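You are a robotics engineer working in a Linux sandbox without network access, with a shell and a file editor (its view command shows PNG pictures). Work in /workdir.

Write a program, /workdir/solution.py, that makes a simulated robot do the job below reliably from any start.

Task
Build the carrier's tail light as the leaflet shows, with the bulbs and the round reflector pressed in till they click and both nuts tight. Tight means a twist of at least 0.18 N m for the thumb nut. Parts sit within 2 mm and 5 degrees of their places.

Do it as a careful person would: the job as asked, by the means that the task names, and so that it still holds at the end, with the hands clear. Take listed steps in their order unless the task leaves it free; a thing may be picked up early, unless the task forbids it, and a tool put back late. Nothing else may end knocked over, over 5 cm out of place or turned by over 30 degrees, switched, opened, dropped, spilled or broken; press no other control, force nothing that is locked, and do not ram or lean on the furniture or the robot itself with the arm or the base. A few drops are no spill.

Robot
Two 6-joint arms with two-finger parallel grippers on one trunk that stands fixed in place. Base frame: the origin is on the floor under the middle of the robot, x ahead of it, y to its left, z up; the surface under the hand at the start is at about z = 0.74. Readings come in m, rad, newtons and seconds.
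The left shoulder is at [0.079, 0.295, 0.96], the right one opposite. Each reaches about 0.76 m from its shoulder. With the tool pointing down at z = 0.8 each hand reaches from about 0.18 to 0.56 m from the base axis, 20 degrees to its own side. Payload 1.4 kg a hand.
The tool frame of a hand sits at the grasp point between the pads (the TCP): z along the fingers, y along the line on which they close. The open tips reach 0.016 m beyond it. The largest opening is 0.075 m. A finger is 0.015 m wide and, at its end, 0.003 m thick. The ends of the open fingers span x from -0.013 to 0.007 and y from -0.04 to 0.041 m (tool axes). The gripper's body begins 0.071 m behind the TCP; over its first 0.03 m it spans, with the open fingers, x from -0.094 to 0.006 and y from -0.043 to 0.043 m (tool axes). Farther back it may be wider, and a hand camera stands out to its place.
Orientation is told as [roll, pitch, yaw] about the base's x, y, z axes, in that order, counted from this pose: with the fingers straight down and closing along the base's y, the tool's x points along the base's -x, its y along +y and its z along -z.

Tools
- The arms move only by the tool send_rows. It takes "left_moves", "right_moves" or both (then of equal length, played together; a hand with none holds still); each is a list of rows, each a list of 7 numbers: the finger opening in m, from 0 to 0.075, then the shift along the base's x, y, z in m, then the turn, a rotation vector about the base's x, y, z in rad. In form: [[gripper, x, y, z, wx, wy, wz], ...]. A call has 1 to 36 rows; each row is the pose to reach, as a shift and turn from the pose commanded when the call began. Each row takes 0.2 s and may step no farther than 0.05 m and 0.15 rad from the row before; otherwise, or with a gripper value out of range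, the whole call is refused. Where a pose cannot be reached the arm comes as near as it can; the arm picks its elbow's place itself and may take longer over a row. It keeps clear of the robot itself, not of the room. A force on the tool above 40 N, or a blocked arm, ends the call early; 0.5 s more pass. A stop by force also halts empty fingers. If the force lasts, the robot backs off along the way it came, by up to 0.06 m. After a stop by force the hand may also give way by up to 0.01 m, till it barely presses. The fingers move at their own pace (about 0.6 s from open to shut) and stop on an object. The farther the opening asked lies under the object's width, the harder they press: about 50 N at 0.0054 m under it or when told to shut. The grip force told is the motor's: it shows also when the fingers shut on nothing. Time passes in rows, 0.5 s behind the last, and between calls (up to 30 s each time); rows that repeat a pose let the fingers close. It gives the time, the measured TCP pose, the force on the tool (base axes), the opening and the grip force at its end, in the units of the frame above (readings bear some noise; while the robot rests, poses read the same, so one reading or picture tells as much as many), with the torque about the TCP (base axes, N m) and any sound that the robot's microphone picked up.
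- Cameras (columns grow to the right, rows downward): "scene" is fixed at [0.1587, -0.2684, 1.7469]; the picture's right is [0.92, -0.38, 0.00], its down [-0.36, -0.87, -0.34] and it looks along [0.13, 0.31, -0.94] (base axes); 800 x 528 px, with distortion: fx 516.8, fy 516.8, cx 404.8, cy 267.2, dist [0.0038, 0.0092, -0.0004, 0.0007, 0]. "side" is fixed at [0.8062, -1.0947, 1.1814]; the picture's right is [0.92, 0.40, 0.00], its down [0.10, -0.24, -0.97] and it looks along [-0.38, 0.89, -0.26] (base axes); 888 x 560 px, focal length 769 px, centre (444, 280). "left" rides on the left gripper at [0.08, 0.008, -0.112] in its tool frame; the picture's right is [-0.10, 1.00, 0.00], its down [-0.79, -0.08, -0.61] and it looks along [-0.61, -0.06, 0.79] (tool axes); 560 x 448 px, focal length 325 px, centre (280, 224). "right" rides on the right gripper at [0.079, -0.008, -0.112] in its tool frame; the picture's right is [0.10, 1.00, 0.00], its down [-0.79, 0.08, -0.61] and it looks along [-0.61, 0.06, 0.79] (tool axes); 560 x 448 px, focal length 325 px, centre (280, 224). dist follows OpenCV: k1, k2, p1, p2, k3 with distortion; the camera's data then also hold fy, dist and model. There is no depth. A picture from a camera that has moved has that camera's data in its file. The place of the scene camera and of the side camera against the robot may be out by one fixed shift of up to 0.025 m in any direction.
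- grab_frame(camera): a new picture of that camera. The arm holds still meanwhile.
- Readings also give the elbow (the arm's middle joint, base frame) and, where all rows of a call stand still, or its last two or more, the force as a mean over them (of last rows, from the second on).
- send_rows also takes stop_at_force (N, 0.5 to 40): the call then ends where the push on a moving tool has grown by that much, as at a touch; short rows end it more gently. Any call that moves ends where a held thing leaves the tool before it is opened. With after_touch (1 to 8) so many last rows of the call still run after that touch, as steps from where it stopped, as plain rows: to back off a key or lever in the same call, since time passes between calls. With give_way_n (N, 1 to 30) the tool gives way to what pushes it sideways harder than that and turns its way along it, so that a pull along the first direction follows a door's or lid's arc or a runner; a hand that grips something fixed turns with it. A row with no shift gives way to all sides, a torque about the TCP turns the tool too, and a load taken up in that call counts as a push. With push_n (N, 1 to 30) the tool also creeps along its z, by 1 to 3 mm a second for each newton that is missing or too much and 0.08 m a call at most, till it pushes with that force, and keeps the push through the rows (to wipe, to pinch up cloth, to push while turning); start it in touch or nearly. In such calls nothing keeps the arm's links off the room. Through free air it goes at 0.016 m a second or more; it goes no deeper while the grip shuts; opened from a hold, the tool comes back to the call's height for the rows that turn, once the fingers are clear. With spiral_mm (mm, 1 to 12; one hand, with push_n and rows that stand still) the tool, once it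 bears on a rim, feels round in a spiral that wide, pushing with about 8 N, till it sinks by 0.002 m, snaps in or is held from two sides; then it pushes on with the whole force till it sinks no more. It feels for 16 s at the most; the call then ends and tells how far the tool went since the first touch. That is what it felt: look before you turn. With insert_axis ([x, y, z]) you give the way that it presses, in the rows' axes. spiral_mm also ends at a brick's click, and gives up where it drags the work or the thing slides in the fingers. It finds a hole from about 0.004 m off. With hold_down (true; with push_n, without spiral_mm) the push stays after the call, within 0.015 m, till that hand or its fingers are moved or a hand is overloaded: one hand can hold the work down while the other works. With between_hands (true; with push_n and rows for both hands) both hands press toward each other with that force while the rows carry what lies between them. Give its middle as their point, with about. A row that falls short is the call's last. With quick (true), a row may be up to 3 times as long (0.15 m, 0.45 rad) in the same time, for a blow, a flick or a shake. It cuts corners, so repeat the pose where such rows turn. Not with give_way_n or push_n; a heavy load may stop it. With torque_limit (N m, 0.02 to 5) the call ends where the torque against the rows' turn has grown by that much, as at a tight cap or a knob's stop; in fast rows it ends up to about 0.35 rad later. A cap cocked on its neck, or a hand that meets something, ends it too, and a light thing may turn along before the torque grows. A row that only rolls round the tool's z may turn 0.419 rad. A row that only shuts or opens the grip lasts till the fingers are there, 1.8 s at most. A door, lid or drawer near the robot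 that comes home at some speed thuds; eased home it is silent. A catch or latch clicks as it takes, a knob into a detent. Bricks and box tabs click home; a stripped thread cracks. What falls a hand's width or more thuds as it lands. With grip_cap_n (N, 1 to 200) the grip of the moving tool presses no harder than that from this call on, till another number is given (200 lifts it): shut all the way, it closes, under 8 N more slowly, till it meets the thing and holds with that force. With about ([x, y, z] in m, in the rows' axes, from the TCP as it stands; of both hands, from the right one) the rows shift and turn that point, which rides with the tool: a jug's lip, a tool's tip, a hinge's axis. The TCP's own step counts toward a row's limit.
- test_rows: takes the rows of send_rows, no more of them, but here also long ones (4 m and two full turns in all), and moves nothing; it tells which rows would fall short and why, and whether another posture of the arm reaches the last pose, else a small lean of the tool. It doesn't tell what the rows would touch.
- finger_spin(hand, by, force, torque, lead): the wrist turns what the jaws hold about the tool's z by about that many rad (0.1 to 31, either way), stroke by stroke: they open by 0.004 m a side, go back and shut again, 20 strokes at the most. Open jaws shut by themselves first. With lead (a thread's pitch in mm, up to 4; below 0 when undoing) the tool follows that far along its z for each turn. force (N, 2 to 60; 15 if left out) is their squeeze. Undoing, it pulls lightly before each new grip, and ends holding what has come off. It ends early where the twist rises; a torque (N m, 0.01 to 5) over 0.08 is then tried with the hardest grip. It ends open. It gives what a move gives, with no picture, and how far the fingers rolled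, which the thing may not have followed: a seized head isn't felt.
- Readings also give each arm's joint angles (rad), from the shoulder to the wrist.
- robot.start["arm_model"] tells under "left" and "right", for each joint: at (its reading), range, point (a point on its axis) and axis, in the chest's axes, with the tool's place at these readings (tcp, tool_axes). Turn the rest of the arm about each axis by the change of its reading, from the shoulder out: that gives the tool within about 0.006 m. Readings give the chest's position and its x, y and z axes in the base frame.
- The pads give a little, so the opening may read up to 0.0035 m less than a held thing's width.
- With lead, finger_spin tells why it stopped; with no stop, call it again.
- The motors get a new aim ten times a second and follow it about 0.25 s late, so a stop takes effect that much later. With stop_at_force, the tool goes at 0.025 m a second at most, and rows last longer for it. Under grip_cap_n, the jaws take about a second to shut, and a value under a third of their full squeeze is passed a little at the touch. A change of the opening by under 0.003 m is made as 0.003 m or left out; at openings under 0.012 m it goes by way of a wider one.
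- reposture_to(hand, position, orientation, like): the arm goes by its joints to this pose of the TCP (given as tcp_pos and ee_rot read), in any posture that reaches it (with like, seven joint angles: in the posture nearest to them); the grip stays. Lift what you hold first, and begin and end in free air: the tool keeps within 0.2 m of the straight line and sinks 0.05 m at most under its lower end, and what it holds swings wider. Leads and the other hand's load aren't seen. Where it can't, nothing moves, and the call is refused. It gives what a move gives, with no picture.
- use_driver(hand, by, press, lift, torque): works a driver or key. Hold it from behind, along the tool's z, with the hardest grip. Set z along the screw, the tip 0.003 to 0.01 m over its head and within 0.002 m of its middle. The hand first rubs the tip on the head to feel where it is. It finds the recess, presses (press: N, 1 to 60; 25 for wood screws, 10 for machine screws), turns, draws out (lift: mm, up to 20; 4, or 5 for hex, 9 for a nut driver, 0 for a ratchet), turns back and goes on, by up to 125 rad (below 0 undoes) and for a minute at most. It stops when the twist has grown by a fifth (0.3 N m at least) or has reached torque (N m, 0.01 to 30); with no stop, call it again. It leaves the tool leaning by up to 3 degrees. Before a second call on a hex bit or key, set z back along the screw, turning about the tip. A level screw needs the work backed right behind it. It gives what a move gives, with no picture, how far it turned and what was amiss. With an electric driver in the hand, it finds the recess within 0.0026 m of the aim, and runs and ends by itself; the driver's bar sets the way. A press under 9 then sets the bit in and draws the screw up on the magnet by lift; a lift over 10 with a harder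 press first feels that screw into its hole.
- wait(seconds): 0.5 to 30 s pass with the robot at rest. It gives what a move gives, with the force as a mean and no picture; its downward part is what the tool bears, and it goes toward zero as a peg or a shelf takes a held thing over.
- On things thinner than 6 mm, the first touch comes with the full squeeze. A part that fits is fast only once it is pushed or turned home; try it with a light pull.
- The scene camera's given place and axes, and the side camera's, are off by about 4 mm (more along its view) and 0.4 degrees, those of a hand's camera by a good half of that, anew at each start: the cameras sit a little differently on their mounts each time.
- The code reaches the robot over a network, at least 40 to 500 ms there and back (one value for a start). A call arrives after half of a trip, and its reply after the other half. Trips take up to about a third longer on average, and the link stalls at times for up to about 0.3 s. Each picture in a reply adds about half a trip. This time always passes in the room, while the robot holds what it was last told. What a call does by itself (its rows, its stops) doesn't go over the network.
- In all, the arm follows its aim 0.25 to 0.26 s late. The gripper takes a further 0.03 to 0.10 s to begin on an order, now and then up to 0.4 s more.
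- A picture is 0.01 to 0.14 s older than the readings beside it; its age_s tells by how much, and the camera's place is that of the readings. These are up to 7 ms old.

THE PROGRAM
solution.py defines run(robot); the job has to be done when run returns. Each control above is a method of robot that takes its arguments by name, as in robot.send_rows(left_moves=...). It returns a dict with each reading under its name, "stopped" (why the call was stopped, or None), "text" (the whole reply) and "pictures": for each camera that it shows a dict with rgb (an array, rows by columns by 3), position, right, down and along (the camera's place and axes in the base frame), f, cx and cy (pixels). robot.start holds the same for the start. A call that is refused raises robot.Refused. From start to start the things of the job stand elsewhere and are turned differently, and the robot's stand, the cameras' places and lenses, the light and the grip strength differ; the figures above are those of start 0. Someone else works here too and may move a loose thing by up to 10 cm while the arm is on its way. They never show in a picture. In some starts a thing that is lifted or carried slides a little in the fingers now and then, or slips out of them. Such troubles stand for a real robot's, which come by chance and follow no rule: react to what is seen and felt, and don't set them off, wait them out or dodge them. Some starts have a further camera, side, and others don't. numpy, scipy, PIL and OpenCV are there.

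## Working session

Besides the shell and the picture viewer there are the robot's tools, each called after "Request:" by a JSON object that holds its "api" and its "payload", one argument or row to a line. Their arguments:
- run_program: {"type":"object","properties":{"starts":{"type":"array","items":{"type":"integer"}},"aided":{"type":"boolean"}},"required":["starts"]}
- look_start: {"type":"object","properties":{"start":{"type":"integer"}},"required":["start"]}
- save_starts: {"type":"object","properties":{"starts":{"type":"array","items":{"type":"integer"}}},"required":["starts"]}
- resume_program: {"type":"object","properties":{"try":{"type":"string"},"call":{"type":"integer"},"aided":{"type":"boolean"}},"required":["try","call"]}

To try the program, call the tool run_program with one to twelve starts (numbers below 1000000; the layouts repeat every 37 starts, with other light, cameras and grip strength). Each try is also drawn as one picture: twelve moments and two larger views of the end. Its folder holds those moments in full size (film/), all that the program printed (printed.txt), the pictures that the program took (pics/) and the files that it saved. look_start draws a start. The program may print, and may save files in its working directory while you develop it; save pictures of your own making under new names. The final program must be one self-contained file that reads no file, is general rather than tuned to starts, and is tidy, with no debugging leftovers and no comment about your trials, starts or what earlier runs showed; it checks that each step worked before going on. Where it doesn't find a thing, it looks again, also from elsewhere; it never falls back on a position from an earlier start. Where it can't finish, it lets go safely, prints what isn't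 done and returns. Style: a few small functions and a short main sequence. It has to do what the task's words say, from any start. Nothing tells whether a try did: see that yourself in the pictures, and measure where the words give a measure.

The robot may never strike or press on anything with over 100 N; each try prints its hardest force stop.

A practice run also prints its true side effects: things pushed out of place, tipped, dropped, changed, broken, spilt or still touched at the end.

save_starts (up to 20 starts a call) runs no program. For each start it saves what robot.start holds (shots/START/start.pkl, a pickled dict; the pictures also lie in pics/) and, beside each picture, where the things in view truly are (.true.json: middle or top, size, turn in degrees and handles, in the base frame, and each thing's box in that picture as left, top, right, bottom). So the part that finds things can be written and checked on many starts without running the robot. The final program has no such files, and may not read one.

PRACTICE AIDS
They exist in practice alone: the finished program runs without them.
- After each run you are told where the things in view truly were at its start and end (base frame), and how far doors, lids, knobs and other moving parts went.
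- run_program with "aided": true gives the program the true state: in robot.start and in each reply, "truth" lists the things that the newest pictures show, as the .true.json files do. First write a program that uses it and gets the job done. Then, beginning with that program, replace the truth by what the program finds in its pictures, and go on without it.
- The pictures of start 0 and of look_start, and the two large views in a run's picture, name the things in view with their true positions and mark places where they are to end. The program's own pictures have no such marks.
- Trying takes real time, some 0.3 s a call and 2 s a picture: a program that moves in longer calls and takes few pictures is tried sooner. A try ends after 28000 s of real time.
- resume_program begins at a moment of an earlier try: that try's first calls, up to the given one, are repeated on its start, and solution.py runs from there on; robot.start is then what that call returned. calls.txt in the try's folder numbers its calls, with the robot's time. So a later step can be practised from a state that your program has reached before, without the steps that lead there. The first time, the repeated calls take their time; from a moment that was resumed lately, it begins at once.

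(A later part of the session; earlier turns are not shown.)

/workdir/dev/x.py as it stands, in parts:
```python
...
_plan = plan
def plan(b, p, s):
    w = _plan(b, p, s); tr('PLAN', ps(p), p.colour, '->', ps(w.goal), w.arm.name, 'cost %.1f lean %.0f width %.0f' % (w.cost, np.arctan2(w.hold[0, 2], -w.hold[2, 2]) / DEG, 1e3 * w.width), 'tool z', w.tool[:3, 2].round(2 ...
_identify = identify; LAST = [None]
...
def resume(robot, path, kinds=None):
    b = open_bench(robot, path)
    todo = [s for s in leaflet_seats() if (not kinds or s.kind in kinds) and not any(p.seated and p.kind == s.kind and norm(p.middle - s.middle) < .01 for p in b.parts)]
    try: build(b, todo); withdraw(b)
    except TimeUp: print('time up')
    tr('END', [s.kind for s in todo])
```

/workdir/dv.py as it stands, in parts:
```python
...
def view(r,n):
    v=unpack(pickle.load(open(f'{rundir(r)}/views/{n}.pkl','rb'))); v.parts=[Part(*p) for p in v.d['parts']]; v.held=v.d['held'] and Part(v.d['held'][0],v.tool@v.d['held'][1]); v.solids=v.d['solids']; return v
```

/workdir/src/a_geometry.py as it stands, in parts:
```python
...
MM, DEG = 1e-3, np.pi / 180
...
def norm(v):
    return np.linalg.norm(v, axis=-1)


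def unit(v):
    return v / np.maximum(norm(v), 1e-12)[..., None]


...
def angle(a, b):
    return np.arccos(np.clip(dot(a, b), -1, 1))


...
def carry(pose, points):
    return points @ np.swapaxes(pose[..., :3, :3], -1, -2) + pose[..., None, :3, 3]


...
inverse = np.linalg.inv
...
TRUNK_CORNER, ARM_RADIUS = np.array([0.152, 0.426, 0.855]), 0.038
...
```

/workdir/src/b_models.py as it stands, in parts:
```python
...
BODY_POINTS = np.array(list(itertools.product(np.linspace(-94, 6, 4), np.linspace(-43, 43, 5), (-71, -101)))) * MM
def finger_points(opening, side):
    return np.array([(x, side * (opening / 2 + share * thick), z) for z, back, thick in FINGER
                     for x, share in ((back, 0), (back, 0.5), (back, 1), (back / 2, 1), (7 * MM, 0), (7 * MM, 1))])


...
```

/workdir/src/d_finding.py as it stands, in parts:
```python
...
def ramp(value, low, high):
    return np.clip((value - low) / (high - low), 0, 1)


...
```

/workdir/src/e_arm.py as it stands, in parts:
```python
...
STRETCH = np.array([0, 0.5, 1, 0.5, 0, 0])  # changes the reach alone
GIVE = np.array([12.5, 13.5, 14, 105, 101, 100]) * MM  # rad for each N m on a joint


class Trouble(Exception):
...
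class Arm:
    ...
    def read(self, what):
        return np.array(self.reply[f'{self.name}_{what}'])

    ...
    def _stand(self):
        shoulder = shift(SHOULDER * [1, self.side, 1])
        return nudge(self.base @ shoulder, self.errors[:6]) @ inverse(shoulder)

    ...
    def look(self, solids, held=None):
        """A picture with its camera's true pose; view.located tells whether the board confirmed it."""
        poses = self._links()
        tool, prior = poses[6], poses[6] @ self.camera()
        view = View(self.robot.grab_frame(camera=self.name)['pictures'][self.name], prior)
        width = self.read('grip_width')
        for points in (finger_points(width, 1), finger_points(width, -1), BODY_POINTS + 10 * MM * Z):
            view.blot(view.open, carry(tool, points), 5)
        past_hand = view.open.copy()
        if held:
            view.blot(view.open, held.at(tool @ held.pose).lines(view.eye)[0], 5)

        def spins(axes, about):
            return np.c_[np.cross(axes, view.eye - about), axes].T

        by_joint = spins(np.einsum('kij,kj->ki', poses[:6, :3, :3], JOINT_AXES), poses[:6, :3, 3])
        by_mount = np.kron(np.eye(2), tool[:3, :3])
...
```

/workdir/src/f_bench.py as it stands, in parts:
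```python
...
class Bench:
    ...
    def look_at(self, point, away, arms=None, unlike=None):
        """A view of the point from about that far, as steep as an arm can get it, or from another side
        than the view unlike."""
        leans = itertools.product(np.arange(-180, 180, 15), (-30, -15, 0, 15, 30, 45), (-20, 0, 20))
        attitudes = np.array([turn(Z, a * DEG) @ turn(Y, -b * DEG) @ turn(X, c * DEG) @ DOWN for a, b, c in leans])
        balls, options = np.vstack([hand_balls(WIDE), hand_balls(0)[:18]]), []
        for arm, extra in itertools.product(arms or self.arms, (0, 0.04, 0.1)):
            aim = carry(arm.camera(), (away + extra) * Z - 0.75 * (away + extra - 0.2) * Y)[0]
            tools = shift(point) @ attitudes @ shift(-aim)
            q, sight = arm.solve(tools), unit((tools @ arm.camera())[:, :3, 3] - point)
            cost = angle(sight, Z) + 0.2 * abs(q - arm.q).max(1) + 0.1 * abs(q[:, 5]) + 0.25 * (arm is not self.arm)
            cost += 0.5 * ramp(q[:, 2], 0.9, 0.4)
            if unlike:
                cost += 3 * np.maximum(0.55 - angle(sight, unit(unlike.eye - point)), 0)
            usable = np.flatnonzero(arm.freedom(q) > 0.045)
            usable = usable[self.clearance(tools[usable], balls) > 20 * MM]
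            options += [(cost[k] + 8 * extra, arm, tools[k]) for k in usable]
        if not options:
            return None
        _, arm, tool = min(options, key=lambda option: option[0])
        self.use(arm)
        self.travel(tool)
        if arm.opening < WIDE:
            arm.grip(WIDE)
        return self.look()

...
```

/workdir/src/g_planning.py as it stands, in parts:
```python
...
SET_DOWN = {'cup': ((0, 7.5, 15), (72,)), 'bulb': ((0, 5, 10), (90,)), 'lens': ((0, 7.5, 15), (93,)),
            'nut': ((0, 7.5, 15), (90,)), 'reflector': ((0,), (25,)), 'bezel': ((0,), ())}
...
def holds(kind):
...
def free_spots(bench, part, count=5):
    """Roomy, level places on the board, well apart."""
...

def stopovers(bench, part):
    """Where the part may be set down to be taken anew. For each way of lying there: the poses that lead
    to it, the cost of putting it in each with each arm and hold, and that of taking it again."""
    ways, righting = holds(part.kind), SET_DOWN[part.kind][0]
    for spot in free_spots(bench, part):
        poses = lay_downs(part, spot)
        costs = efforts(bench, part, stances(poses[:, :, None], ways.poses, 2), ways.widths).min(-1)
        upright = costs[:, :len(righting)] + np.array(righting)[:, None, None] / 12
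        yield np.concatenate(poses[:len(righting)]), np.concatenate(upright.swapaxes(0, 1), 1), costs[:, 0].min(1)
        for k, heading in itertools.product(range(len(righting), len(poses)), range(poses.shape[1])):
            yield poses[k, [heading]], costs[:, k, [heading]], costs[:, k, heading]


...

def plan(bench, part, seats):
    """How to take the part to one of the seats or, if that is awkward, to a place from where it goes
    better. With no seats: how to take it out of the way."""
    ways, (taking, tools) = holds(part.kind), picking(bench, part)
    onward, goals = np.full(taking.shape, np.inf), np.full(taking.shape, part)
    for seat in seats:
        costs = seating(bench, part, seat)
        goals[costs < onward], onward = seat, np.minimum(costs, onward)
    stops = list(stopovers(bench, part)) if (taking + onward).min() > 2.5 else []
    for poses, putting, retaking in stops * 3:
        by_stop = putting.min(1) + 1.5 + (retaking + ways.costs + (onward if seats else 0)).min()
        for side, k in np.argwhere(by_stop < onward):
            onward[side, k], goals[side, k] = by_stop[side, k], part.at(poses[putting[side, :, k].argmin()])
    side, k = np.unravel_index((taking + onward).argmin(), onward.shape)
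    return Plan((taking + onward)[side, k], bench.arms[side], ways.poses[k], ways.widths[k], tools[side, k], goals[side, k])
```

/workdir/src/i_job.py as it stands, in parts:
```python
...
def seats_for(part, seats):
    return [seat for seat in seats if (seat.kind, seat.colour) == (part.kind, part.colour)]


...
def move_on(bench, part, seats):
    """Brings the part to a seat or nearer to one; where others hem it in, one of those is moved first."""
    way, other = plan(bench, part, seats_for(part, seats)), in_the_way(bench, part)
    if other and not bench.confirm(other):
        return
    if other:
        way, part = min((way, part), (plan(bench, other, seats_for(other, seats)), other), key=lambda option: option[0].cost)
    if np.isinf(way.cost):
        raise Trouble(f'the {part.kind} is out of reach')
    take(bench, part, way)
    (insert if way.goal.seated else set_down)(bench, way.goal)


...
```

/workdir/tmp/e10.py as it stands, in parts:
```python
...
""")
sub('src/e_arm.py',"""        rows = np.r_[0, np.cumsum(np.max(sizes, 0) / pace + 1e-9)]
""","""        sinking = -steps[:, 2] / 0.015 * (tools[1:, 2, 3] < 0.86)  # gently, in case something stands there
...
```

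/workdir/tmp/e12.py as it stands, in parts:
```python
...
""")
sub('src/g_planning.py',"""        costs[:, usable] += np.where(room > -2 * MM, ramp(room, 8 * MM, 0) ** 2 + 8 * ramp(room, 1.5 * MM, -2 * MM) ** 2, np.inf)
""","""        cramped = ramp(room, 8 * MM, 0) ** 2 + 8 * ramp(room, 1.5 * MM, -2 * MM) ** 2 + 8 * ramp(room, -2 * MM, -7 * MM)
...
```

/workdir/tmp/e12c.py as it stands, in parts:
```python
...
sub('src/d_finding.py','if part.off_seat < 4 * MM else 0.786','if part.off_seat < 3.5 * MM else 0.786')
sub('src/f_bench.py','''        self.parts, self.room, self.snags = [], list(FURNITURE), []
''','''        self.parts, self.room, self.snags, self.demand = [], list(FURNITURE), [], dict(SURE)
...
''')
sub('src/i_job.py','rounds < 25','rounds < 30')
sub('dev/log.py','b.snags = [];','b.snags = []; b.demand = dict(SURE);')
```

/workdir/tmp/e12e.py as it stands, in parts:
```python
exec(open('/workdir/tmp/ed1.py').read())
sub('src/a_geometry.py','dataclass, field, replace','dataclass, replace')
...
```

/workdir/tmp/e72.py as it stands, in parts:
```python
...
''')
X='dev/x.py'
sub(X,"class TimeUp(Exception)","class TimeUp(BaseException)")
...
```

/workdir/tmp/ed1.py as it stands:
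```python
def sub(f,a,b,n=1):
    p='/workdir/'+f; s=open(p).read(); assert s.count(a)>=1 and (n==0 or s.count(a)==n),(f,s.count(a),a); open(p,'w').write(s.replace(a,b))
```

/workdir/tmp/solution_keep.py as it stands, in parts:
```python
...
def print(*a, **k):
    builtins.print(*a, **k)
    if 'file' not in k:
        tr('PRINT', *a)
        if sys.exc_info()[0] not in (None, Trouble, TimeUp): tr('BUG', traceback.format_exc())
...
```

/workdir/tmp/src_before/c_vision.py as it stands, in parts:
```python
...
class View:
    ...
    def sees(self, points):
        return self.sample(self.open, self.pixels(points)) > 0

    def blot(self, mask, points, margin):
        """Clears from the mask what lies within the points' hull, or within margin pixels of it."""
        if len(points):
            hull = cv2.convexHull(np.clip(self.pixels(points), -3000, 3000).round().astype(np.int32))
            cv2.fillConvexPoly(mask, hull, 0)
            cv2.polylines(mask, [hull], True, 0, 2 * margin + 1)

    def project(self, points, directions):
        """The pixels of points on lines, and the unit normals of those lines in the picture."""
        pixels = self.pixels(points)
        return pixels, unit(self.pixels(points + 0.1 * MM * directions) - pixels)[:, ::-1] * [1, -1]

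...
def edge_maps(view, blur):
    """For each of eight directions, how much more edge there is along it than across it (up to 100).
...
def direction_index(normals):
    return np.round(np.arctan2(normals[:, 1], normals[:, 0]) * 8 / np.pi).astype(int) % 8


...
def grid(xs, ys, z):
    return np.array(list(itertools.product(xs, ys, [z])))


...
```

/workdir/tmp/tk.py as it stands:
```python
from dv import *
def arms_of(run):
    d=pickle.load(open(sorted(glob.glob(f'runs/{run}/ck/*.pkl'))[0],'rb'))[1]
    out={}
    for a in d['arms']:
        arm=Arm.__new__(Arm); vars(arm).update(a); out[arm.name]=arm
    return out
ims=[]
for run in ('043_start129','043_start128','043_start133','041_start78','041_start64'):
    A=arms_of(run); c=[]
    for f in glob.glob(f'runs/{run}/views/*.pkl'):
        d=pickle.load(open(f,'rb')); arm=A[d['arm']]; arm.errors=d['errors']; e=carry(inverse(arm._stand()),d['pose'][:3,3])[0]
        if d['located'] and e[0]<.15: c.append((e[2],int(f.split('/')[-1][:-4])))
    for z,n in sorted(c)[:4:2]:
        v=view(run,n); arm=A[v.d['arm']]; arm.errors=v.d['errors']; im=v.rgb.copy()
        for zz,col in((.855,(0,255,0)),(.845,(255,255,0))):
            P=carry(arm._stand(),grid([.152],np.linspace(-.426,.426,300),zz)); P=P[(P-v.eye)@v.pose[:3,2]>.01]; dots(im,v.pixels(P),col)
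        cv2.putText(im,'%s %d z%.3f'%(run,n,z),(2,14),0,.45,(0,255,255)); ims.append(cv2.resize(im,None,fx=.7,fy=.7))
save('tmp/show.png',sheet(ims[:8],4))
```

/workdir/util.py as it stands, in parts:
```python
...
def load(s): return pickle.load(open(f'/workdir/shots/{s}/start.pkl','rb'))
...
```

View /workdir/tmp/show.png

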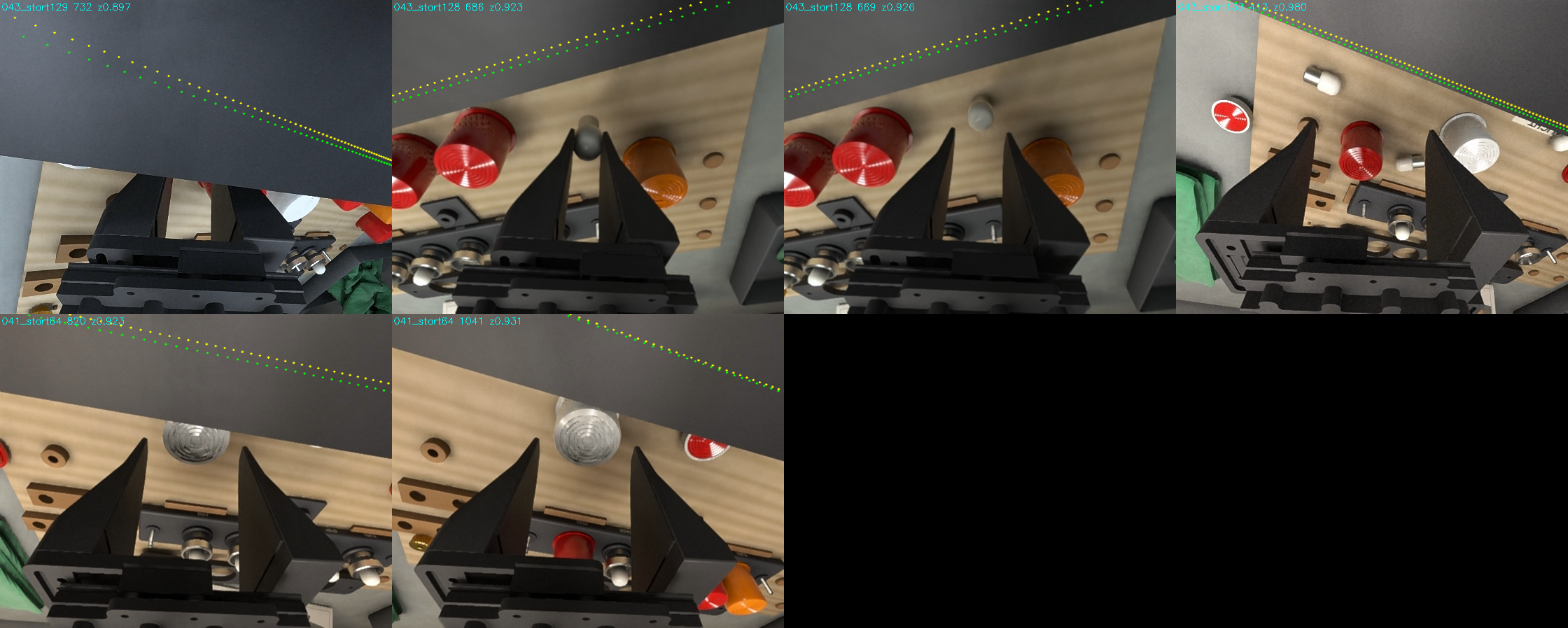

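```bash
cd /workdir && cat > tmp/tk2.py <<'E'
exec(open('tmp/tk.py').read().split('ims=[]')[0])
xs,zs=np.arange(.14,.2,.001),np.arange(.8,.89,.002); tot=0
for run in ('043_start129','043_start128','043_start133','041_start78','041_start64','041_start52'):
    A=arms_of(run); c=[]
    for f in glob.glob(f'runs/{run}/views/*.pkl'):
        d=pickle.load(open(f,'rb')); arm=A[d['arm']]; arm.errors=d['errors']; e=carry(inverse(arm._stand()),d['pose'][:3,3])[0]
        if d['located'] and e[0]<.175: c.append((e[0],int(f.split('/')[-1][:-4])))
    S=np.zeros((len(xs),len(zs)))
    for z,n in sorted(c)[:14]:
        v=view(run,n); arm=A[v.d['arm']]; arm.errors=v.d['errors']; E=edge_maps(v,2.); st=arm._stand()
        for i,x in enumerate(xs):
            for j,zz in enumerate(zs):
                P=carry(st,np.c_[np.full(150,x),np.linspace(-.42,.42,150),np.full(150,zz)]); P=P[((P-v.eye)@v.pose[:3,2]>.01)&v.sees(P)]
                if len(P)>3:
                    px,nr=v.project(P,np.tile(st[:3,1],(len(P),1))); S[i,j]+=E[px[:,1].round().astype(int),px[:,0].round().astype(int),direction_index(nr)].sum()/(len(P)+5)
    i,j=np.unravel_index(S.argmax(),S.shape); print(run,len(c),'x %.3f z %.3f'%(xs[i],zs[j]),'%.0f'%S.max()); tot=tot+S
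i,j=np.unravel_index(tot.argmax(),tot.shape); print('x %.3f z %.3f'%(xs[i],zs[j]))
E
time ./py tmp/tk2.py
```

```text
043_start129 7 x 0.178 z 0.850 119
043_start128 23 x 0.171 z 0.816 310
043_start133 13 x 0.180 z 0.800 208
041_start78 15 x 0.177 z 0.800 318
041_start64 9 x 0.164 z 0.884 182
041_start52 10 x 0.175 z 0.850 158
x 0.174 z 0.806
real	0m19.852s
user	0m19.477s
sys	0m0.373s
```

```bash
cd /workdir && cat > tmp/e12f.py <<'E'
exec(open('/workdir/tmp/ed1.py').read())
sub('src/e_arm.py','''GIVE = np.array([12.5, 13.5, 14, 105, 101, 100]) * MM  # rad for each N m on a joint
''','''GIVE = np.array([12.5, 13.5, 14, 105, 101, 100]) * MM  # rad for each N m on a joint
TRUNK_TOP = grid(np.linspace(0, 0.178, 10), np.linspace(-0.43, 0.43, 87), TRUNK_CORNER[2])  # as the cameras see it
''')
sub('src/e_arm.py','''        width = self.read('grip_width')
        for points in (finger_points(width, 1), finger_points(width, -1), BODY_POINTS + 10 * MM * Z):
            view.blot(view.open, carry(tool, points), 5)
''','''        width, trunk = self.read('grip_width'), carry(self._stand(), TRUNK_TOP)
        for points in (finger_points(width, 1), finger_points(width, -1), BODY_POINTS + 10 * MM * Z):
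            view.blot(view.open, carry(tool, points), 5)
        view.blot(view.open, trunk[angle(unit(trunk - view.eye), prior[:3, 2]) < 80 * DEG], 5)
''')
sub('src/f_bench.py','''            cost += 0.5 * ramp(q[:, 2], 0.9, 0.4)
''','''            over_trunk = ramp(carry(inverse(arm.base), point + 0.11 * sight)[:, 0], 0.2, 0.18)
            cost += 0.5 * ramp(q[:, 2], 0.9, 0.4) + over_trunk
''')
sub('src/g_planning.py','''def stopovers(bench, part):
    """Where the part may be set down to be taken anew. For each way of lying there: the poses that lead
    to it, the cost of putting it in each with each arm and hold, and that of taking it again."""
    ways, righting = holds(part.kind), SET_DOWN[part.kind][0]
    for spot in free_spots(bench, part):
''','''def stopovers(bench, part, spots):
    """How the part may be set down at the spots to be taken anew. For each way of lying there: the poses that
    lead to it, the cost of putting it in each with each arm and hold, and that of taking it again."""
    ways, righting = holds(part.kind), SET_DOWN[part.kind][0]
    for spot in spots:
''')
sub('src/g_planning.py','''def plan(bench, part, seats):
    """How to take the part to one of the seats or, if that is awkward, to a place from where it goes
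    better. With no seats: how to take it out of the way."""
''','''def plan(bench, part, seats, clear_of=None):
    """How to take the part to one of the seats or, if that is awkward, to a place from where it goes
    better. With no seats: how to take it clear of another part."""
''')
sub('src/g_planning.py','''    stops = list(stopovers(bench, part)) if (taking + onward).min() > 2.5 else []
    for poses, putting, retaking in stops * 3:
''','''    spots = free_spots(bench, part) if (taking + onward).min() > 2.5 else []
    spots = [spot for spot in spots if not clear_of or norm(spot - clear_of.middle) > 0.17]
    for poses, putting, retaking in list(stopovers(bench, part, spots)) * 3:
''')
sub('src/i_job.py','''    if other:
        way, part = min((way, part), (plan(bench, other, seats_for(other, seats)), other), key=lambda option: option[0].cost)
''','''    if other and (aside := plan(bench, other, seats_for(other, seats), part)).cost + 4 * other.mishaps < way.cost:
        way, part = aside, other
        other.mishaps += not way.goal.seated  # so that it isn't shifted about for ever
''')
sub('dev/x.py','''def plan(b, p, s):
    w = _plan(b, p, s);''','''def plan(b, p, *s):
    w = _plan(b, p, *s);''')
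E
./py tmp/e12f.py
cat > dev/res.py <<'E'
LIMIT = 1500
def run(robot):
    resume(robot, '/workdir/runs/043_start129/ck/711.pkl', ['bulb'])
E
./py build.py dev/log.py dev/x.py dev/res.py && ./py -c "import solution"; grep -n "stopovers\|plan(" src/*.py tmp/r1.py; ./sm.sh 043 170 9 | grep -v "OFF \|BLOCKED" | head -60
```

```text
src/g_planning.py:112:def stopovers(bench, part, spots):
src/g_planning.py:162:def plan(bench, part, seats, clear_of=None):
src/g_planning.py:172:    for poses, putting, retaking in list(stopovers(bench, part, spots)) * 3:
src/i_job.py:44:    way, other = plan(bench, part, seats_for(part, seats)), in_the_way(bench, part)
src/i_job.py:47:    if other and (aside := plan(bench, other, seats_for(other, seats), part)).cost + 4 * other.mishaps < way.cost:
tmp/r1.py:25:        p=next_part(b,seats); pl=plan(b,p,seats_for(p,seats)); ot=in_the_way(b,p)
tmp/r1.py:26:        if ot: o+=' {%s %.1f}'%(ot.kind,pl.cost); pl,p=min((pl,p),(plan(b,ot,seats_for(ot,seats)),ot),key=lambda x:x[0].cost)
== 043_start122 END calls 1575 cpu 144 real 2564 MB 359
861:PRINT trying again: the bulb did not click
1946:PRINT the tail light is built
== 043_start127 END calls 1563 cpu 140 real 2746 MB 359
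1801: #1464 2174s send_r l n15 [-1.0 1.5 -3.7]  tcp[493.4 77.5 803.8] F[-0.1 -0.9 -1.1] T-0.05 w0.0/43 stopped in row 15 (left hand): the held thing left the tool; the co
1802:PRINT trying again: stopped in row 15 (left hand): the held thing left the tool; the commanded pose is now the measured one
1925:PRINT the tail light is built
== 043_start128 END calls 1676 cpu 143 real 2564 MB 312
56:   EXAMINE FAILED bulb white [-185.3 -36.7 755.5] tilt 75 belief 0.28 moved 14.4 []
61:   EXAMINE FAILED bulb white [-183.3 -1.5 759.5] tilt 77 belief 0.24 moved 5.4 []
867:PRINT trying again: the bulb sits wrong in the hand
1942: #1582 2087s send_r l n15 [0.2 2.2 -2.0]  tcp[389.7 79.1 801.3] F[-0.5  0.6 -0.1] T-0.03 w0.0/0 stopped in row 15 (left hand): the held thing left the tool; the comm
1943:PRINT trying again: stopped in row 15 (left hand): the held thing left the tool; the commanded pose is now the measured one
2061:PRINT the tail light is built
== 043_start129 END calls 1803 cpu 363 real 2573 MB 322
50:   EXAMINE FAILED bulb white [-182.7 -60.8 759.6] tilt 73 belief 0.25 moved 3.0 []
560:   EXAMINE FAILED nut brass [76.2 -291.6 759.5] tilt 61 belief 0.03 moved 10.4 []
561:FIND [65.9 -290.9 758.3]
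900:PRINT trying again: the bulb is not where it was
921:PRINT trying again: the bulb is not where it was
2303:PRINT not done: bulb, lens, lens, lens, lens, lens, bezel, nut, nut, reflector
== 043_start132 END calls 1922 cpu 178 real 3216 MB 389
48:   EXAMINE FAILED bulb white [171.5 -263.9 749.8] tilt 88 belief 0.30 moved 0.5 []
64:   EXAMINE FAILED bulb white [164.0 285.5 751.4] tilt 88 belief 0.11 moved 15.5 []
69:   EXAMINE FAILED bulb white [88.7 232.1 757.5] tilt 89 belief 0.23 moved 9.8 []
74:   EXAMINE FAILED bulb white [-182.9 -37.4 756.1] tilt 58 belief 0.26 moved 2.6 []
79:   EXAMINE FAILED bulb white [-185.3 32.2 754.7] tilt 64 belief 0.23 moved 3.3 []
85:   EXAMINE FAILED bulb white [-34.7 -278.7 765.5] tilt 85 belief 0.09 moved 11.2 []
422:   EXAMINE FAILED bulb white [224.1 50.9 747.7] tilt 90 belief 0.35 moved 7.7 []
423:FIND [216.6 50.2 749.2]
== 043_start133 END calls 1781 cpu 185 real 2902 MB 365
511:PRINT trying again: the fingers met something over the bulb
524:   EXAMINE FAILED lens red [-112.6 -207.8 774.9] tilt 95 belief 0.11 moved 11.3 ['lens[-92.0 -203.0 773.0] t0 z[0.749, 0.797]']
525:FIND [-122.0 -201.9 772.7]
878:PRINT trying again: the bulb is not seen clearly in the hand
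== 043_start134 END calls 1782 cpu 147 real 3041 MB 354
66:   EXAMINE FAILED cup chrome [-53.0 233.1 766.1] tilt 72 belief 0.06 moved 11.7 []
67:FIND [-44.9 227.1 760.4]
600:PRINT trying again: the bulb did not click
2157:PRINT the tail light is built
== 043_start135 END calls 1488 cpu 137 real 2403 MB 356
121:   EXAMINE FAILED cup chrome [-44.0 225.3 766.3] tilt 73 belief 0.10 moved 12.1 []
122:FIND [-34.1 227.3 759.6]
1843:PRINT the tail light is built
== 043_start136 END calls 1779 cpu 153 real 2739 MB 355
251:PRINT trying again: the cup is not where it was
264:   EXAMINE FAILED cup chrome [235.4 233.6 756.8] tilt 72 belief 0.05 moved 13.2 []
265:FIND [223.8 233.5 750.5]
2174:PRINT the tail light is built
== 043_start145 END calls 1791 cpu 176 real 3065 MB 369
557:   EXAMINE FAILED lens red [-165.8 -218.8 775.5] tilt 91 belief 0.02 moved 3.7 []
558:FIND [-164.9 -221.3 773.0]
829:PRINT trying again: the bulb did not click
852:PRINT trying again: the bulb did not click
```

Request:
{"api": "resume_program", "payload": {
  "try": "043_start129",
  "call": 711,
  "aided": true
}}

```text
start 129: the program ran to its end; ended at 1269 s after 128 calls; force stops 0; side effects: none; picture: runs/044_start129/film.png
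truly, at the start (base frame, m): reflector cup middle [0.411, 0.289, 0.76], turned 122.0 degrees; orange lens middle [0.229, 0.152, 0.773], turned -90.0 degrees; reflector cup middle [0.524, 0.239, 0.755], turned 51.0 degrees; red lens middle [0.206, -0.032, 0.773], turned 30.0 degrees; reflector cup middle [0.243, 0.312, 0.756], turned 166.0 degrees; red lens middle [0.229, -0.212, 0.773], turned -90.0 degrees; reflector cup middle [0.371, 0.226, 0.76], turned -102.0 degrees; white lens middle [0.229, -0.128, 0.773], turned -90.0 degrees; reflector cup middle [0.315, 0.311, 0.756], turned -10.0 degrees; red lens middle [0.288, 0.224, 0.773], turned 178.0 degrees; lens bezel middle [0.47, -0.03, 0.763], turned -90.0 degrees; push-fit bulb middle [0.549, -0.337, 0.749], turned 34.0 degrees; push-fit bulb middle [0.549, -0.299, 0.75], turned 170.0 degrees; push-fit bulb middle [0.4, -0.34, 0.767], turned -90.0 degrees; push-fit bulb middle [0.195, -0.275, 0.758], turned 12.0 degrees; push-fit bulb middle [0.345, -0.319, 0.767], turned -90.0 degrees
truly, at the end (base frame, m): reflector cup middle [0.373, 0.083, 0.78], turned 82.0 degrees; orange lens middle [0.229, 0.152, 0.773], turned -90.0 degrees; reflector cup middle [0.373, -0.03, 0.78], turned 10.0 degrees; red lens middle [0.206, -0.032, 0.773], turned 30.0 degrees; reflector cup middle [0.374, -0.086, 0.78], turned 52.0 degrees; red lens middle [0.229, -0.212, 0.773], turned -90.0 degrees; reflector cup middle [0.372, 0.026, 0.78], turned -132.0 degrees; white lens middle [0.229, -0.128, 0.773], turned -90.0 degrees; reflector cup middle [0.373, -0.141, 0.78], turned -134.0 degrees; red lens middle [0.288, 0.224, 0.773], turned 178.0 degrees; lens bezel middle [0.47, -0.03, 0.763], turned -90.0 degrees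; push-fit bulb middle [0.373, -0.03, 0.787], turned -3.0 degrees; push-fit bulb middle [0.373, 0.082, 0.787], turned 125.0 degrees; push-fit bulb middle [0.373, -0.142, 0.787], turned -59.0 degrees; push-fit bulb middle [0.373, 0.026, 0.787], turned -25.0 degrees; push-fit bulb middle [0.373, -0.086, 0.787], turned -59.0 degrees
```

```bash
cd /workdir; ls; wc -l src/*.py; cat build.py
```

```text
__pycache__
ba.py
build.py
ck
dev
dv.py
ends.py
f.sh
kin.py
lags.txt
pics
py
runs
shots
show.py
sm.sh
snap.sh
snaps
solution.py
src
start0
tmp
trace.txt
tt.sh
util.py
views
  121 src/a_geometry.py
  280 src/b_models.py
  209 src/c_vision.py
  212 src/d_finding.py
  239 src/e_arm.py
  200 src/f_bench.py
  177 src/g_planning.py
  242 src/h_skills.py
  144 src/i_job.py
 1824 total
"""build.py [extra.py ...]: joins src/*.py (and extras, for practice runs) into solution.py"""
import sys,glob,re
files=sorted(glob.glob('/workdir/src/[a-z]_*.py'))+sys.argv[1:]
out=[re.sub(r'^from [a-z]_\w+ import \*\n+','',open(f).read(),flags=re.M).rstrip('\n') for f in files]
open('/workdir/solution.py','w').write('\n\n\n'.join(out)+'\n')
```

```bash
cd /workdir; ./snap.sh ctx13_a; ./py build.py dev/log.py dev/x.py; wc -l solution.py; cat dev/x.py; cat sm.sh; cat ends.py
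```

```text
1971 solution.py
import builtins
def print(*a, **k):
    builtins.print(*a, **k)
    if 'file' not in k:
        tr('PRINT', *a)
        if sys.exc_info()[0] not in (None, Trouble, TimeUp): tr('BUG', traceback.format_exc())
def after(b, part):
    v = b.look(); q = fit_part(part, [v], doubt_of(1, 2), b.solids(part)); tr('   after', ps(q), 'belief %.2f' % belief(q, [v], b.solids(part))[0], true_near(b, part.middle, part.kind))
def off_truth(w):
    d = min([norm(np.array(t['centre']) - ORIGIN[0] - w.middle) for t in TRUTH[0] or [] if t['name'].endswith(w.kind)] or [0])
    return 'OFF %.1f' % (1e3 * d) if d > 2.7 * MM else ''
_in_hand = in_hand
def in_hand(b, *a):
    old = b.held.middle; v = _in_hand(b, *a); w = b.held.at(v.tool @ b.held.pose)
    tr('   in hand', ps(b.held), 'moved', mm(b.held.middle - old), 'belief %.2f' % likeness(w, [v], solids=b.solids())[0][0], off_truth(w), 'mid', mm(w.middle), 'tilt %.0f' % (angle(w.axis, Z) / DEG), true_near(b, w.middle, w.kind))
    if CHEAT and off_truth(w):
        c = min([np.array(t['centre']) - ORIGIN[0] for t in TRUTH[0] if t['name'].endswith(w.kind)], key=lambda c: norm(c - w.middle))
        if norm(c - w.middle) < .015: b.held.pose = inverse(v.tool) @ shift(c - w.middle) @ w.pose
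    return v
CHEAT = False
_approach = Arm.approach
def approach_logged(self, p, t):
    r = _approach(self, p, t); tr('   approached', mm(t[0]), 'miss', *map(mm, carry(self.tool(), p) - t)); return r
Arm.approach = approach_logged
_touch_down = touch_down
def touch_down(b, t):
    before = b.holding().marks - t; r = _touch_down(b, t); tr('   touched down from', *map(mm, before), 'miss', *map(mm, b.holding().marks - t), 'BLOCKED' if r > 3 * MM else ''); return r
_plan = plan
def plan(b, p, *s):
    w = _plan(b, p, *s); tr('PLAN', ps(p), p.colour, '->', ps(w.goal), w.arm.name, 'cost %.1f lean %.0f width %.0f' % (w.cost, np.arctan2(w.hold[0, 2], -w.hold[2, 2]) / DEG, 1e3 * w.width), 'tool z', w.tool[:3, 2].round(2).tolist()); return w
_identify = identify; LAST = [None]
def identify(*a, **k):
    LAST[0] = _identify(*a, **k); return LAST[0]
_examine = Bench.examine
def examine_logged(b, part):
    old = part.middle; r = _examine(b, part); s, p = LAST[0]
    tr('   examined' if r else '   EXAMINE FAILED', p.kind, p.colour, mm(p.middle), 'tilt %.0f' % (angle(p.axis, Z) / DEG), 'belief %.2f' % s, 'moved %.1f' % (1e3 * norm(p.middle - old)), true_near(b, old, part.kind)); return r
Bench.examine = examine_logged
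_likeness = likeness
def likeness(*a, **k):
    r = _likeness(*a, **k)
    if sys._getframe(1).f_code.co_name == 'take': tr('   hover belief %s %.2f' % (a[0].kind, r[0][0]), mm(a[0].middle))
    return r
_find_missing = Bench.find_missing
def find_missing_logged(b, near=None):
    old = list(b.parts); tr('FIND', near is not None and mm(near)); _find_missing(b, near)
    tr('FOUND', *['%s%s' % (p.kind, mm(p.middle)) for p in b.parts if p not in old][:3], 'missing', [s for s in KIT if b.missing(*s)])
Bench.find_missing = find_missing_logged
_next_part = next_part
def next_part(b, seats):
    checkpoint(b, seats[0].kind + str(len(seats)))
    if time.time() - T0 > LIMIT: raise TimeUp
    return _next_part(b, seats)
class TimeUp(BaseException): pass
T0, LIMIT = time.time(), 5000
_insert = insert
def insert(b, seat):
    n = CALLS[0]; _insert(b, seat); tr('   inserted', seat.kind, 'calls', CALLS[0] - n)
_slide = Arm.slide
def slide_logged(self, step, *a):
    _slide(self, step, *a); f = sys._getframe(1)
    if f.f_code.co_name == 'insert': l = f.f_locals; tr('   step', mm(step[2:]), 'to mouth', *map(mm, l['bench'].holding().marks - l['places'] - l['mouth']))
Arm.slide = slide_logged
_tighten = tighten
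def tighten(*a):
    r = _tighten(*a); tr('   TWIST %.2f' % r); return r
_init = Bench.__init__
def init_logged(b, robot):
    _init(b, robot); robot.bench = b
Bench.__init__ = init_logged
_run = run
def run(robot):
    robot = Counted(robot)
    ORIGIN[0] = next((np.array(t['centre']) * [1, 1, 0] - [.097, 0, 0] for t in robot.start.get('truth', []) if t['name'] == 'lens bezel'), np.zeros(3))
    try: _run(robot)
    except TimeUp: print('time up')
    import resource; tr('END calls', CALLS[0], 'cpu %.0f real %.0f' % (time.process_time(), time.time() - T0), 'MB', resource.getrusage(0).ru_maxrss // 1024)
def resume(robot, path, kinds=None):
    b = open_bench(robot, path)
    todo = [s for s in leaflet_seats() if (not kinds or s.kind in kinds) and not any(p.seated and p.kind == s.kind and norm(p.middle - s.middle) < .01 for p in b.parts)]
    try: build(b, todo); withdraw(b)
    except TimeUp: print('time up')
    tr('END', [s.kind for s in todo])
#!/bin/bash
# sm.sh NNN: the notable events of each try of a batch
for d in /workdir/runs/$1_*; do echo "== $(basename $d) $(grep '^END' $d/trace.txt)"; grep -n 'BUG\|PRINT\|FAILED\|BLOCKED\|OFF \|^FIND \[\|missing \[(\|heard: [^s]\|stopped\|out of reach' $d/trace.txt | grep -v 'nut tightened' | cut -c1-${2:-170} | head -${3:-14}; done
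"""./py ends.py NNN -> tmp/ends.png: the housing in the last film frame of each try"""
import sys,glob,cv2,numpy as np,os
T=[]
for d in sorted(glob.glob(f'/workdir/runs/{sys.argv[1]}_*')):
    im=cv2.imread(sorted(glob.glob(d+'/film/*.png'))[-1]); f=im.astype(int)
    red=((f[...,2]>120)&(f[...,1]<.45*f[...,2])&(f[...,0]<.45*f[...,2])).astype(np.float32)
    y,x=np.unravel_index(cv2.GaussianBlur(red,(0,0),25).argmax(),red.shape)
    c=cv2.resize(cv2.getRectSubPix(im,(200,150),(float(x),float(y))),(400,300),interpolation=cv2.INTER_CUBIC)
    cv2.putText(c,os.path.basename(d),(3,16),0,.55,(0,255,255),1); T.append(c)
while len(T)%4: T.append(0*T[0])
cv2.imwrite('/workdir/tmp/ends.png',np.vstack([np.hstack(T[i:i+4]) for i in range(0,len(T),4)]))
```

```bash
cd /workdir
./py ends.py 043
```

```text
(no output)
```

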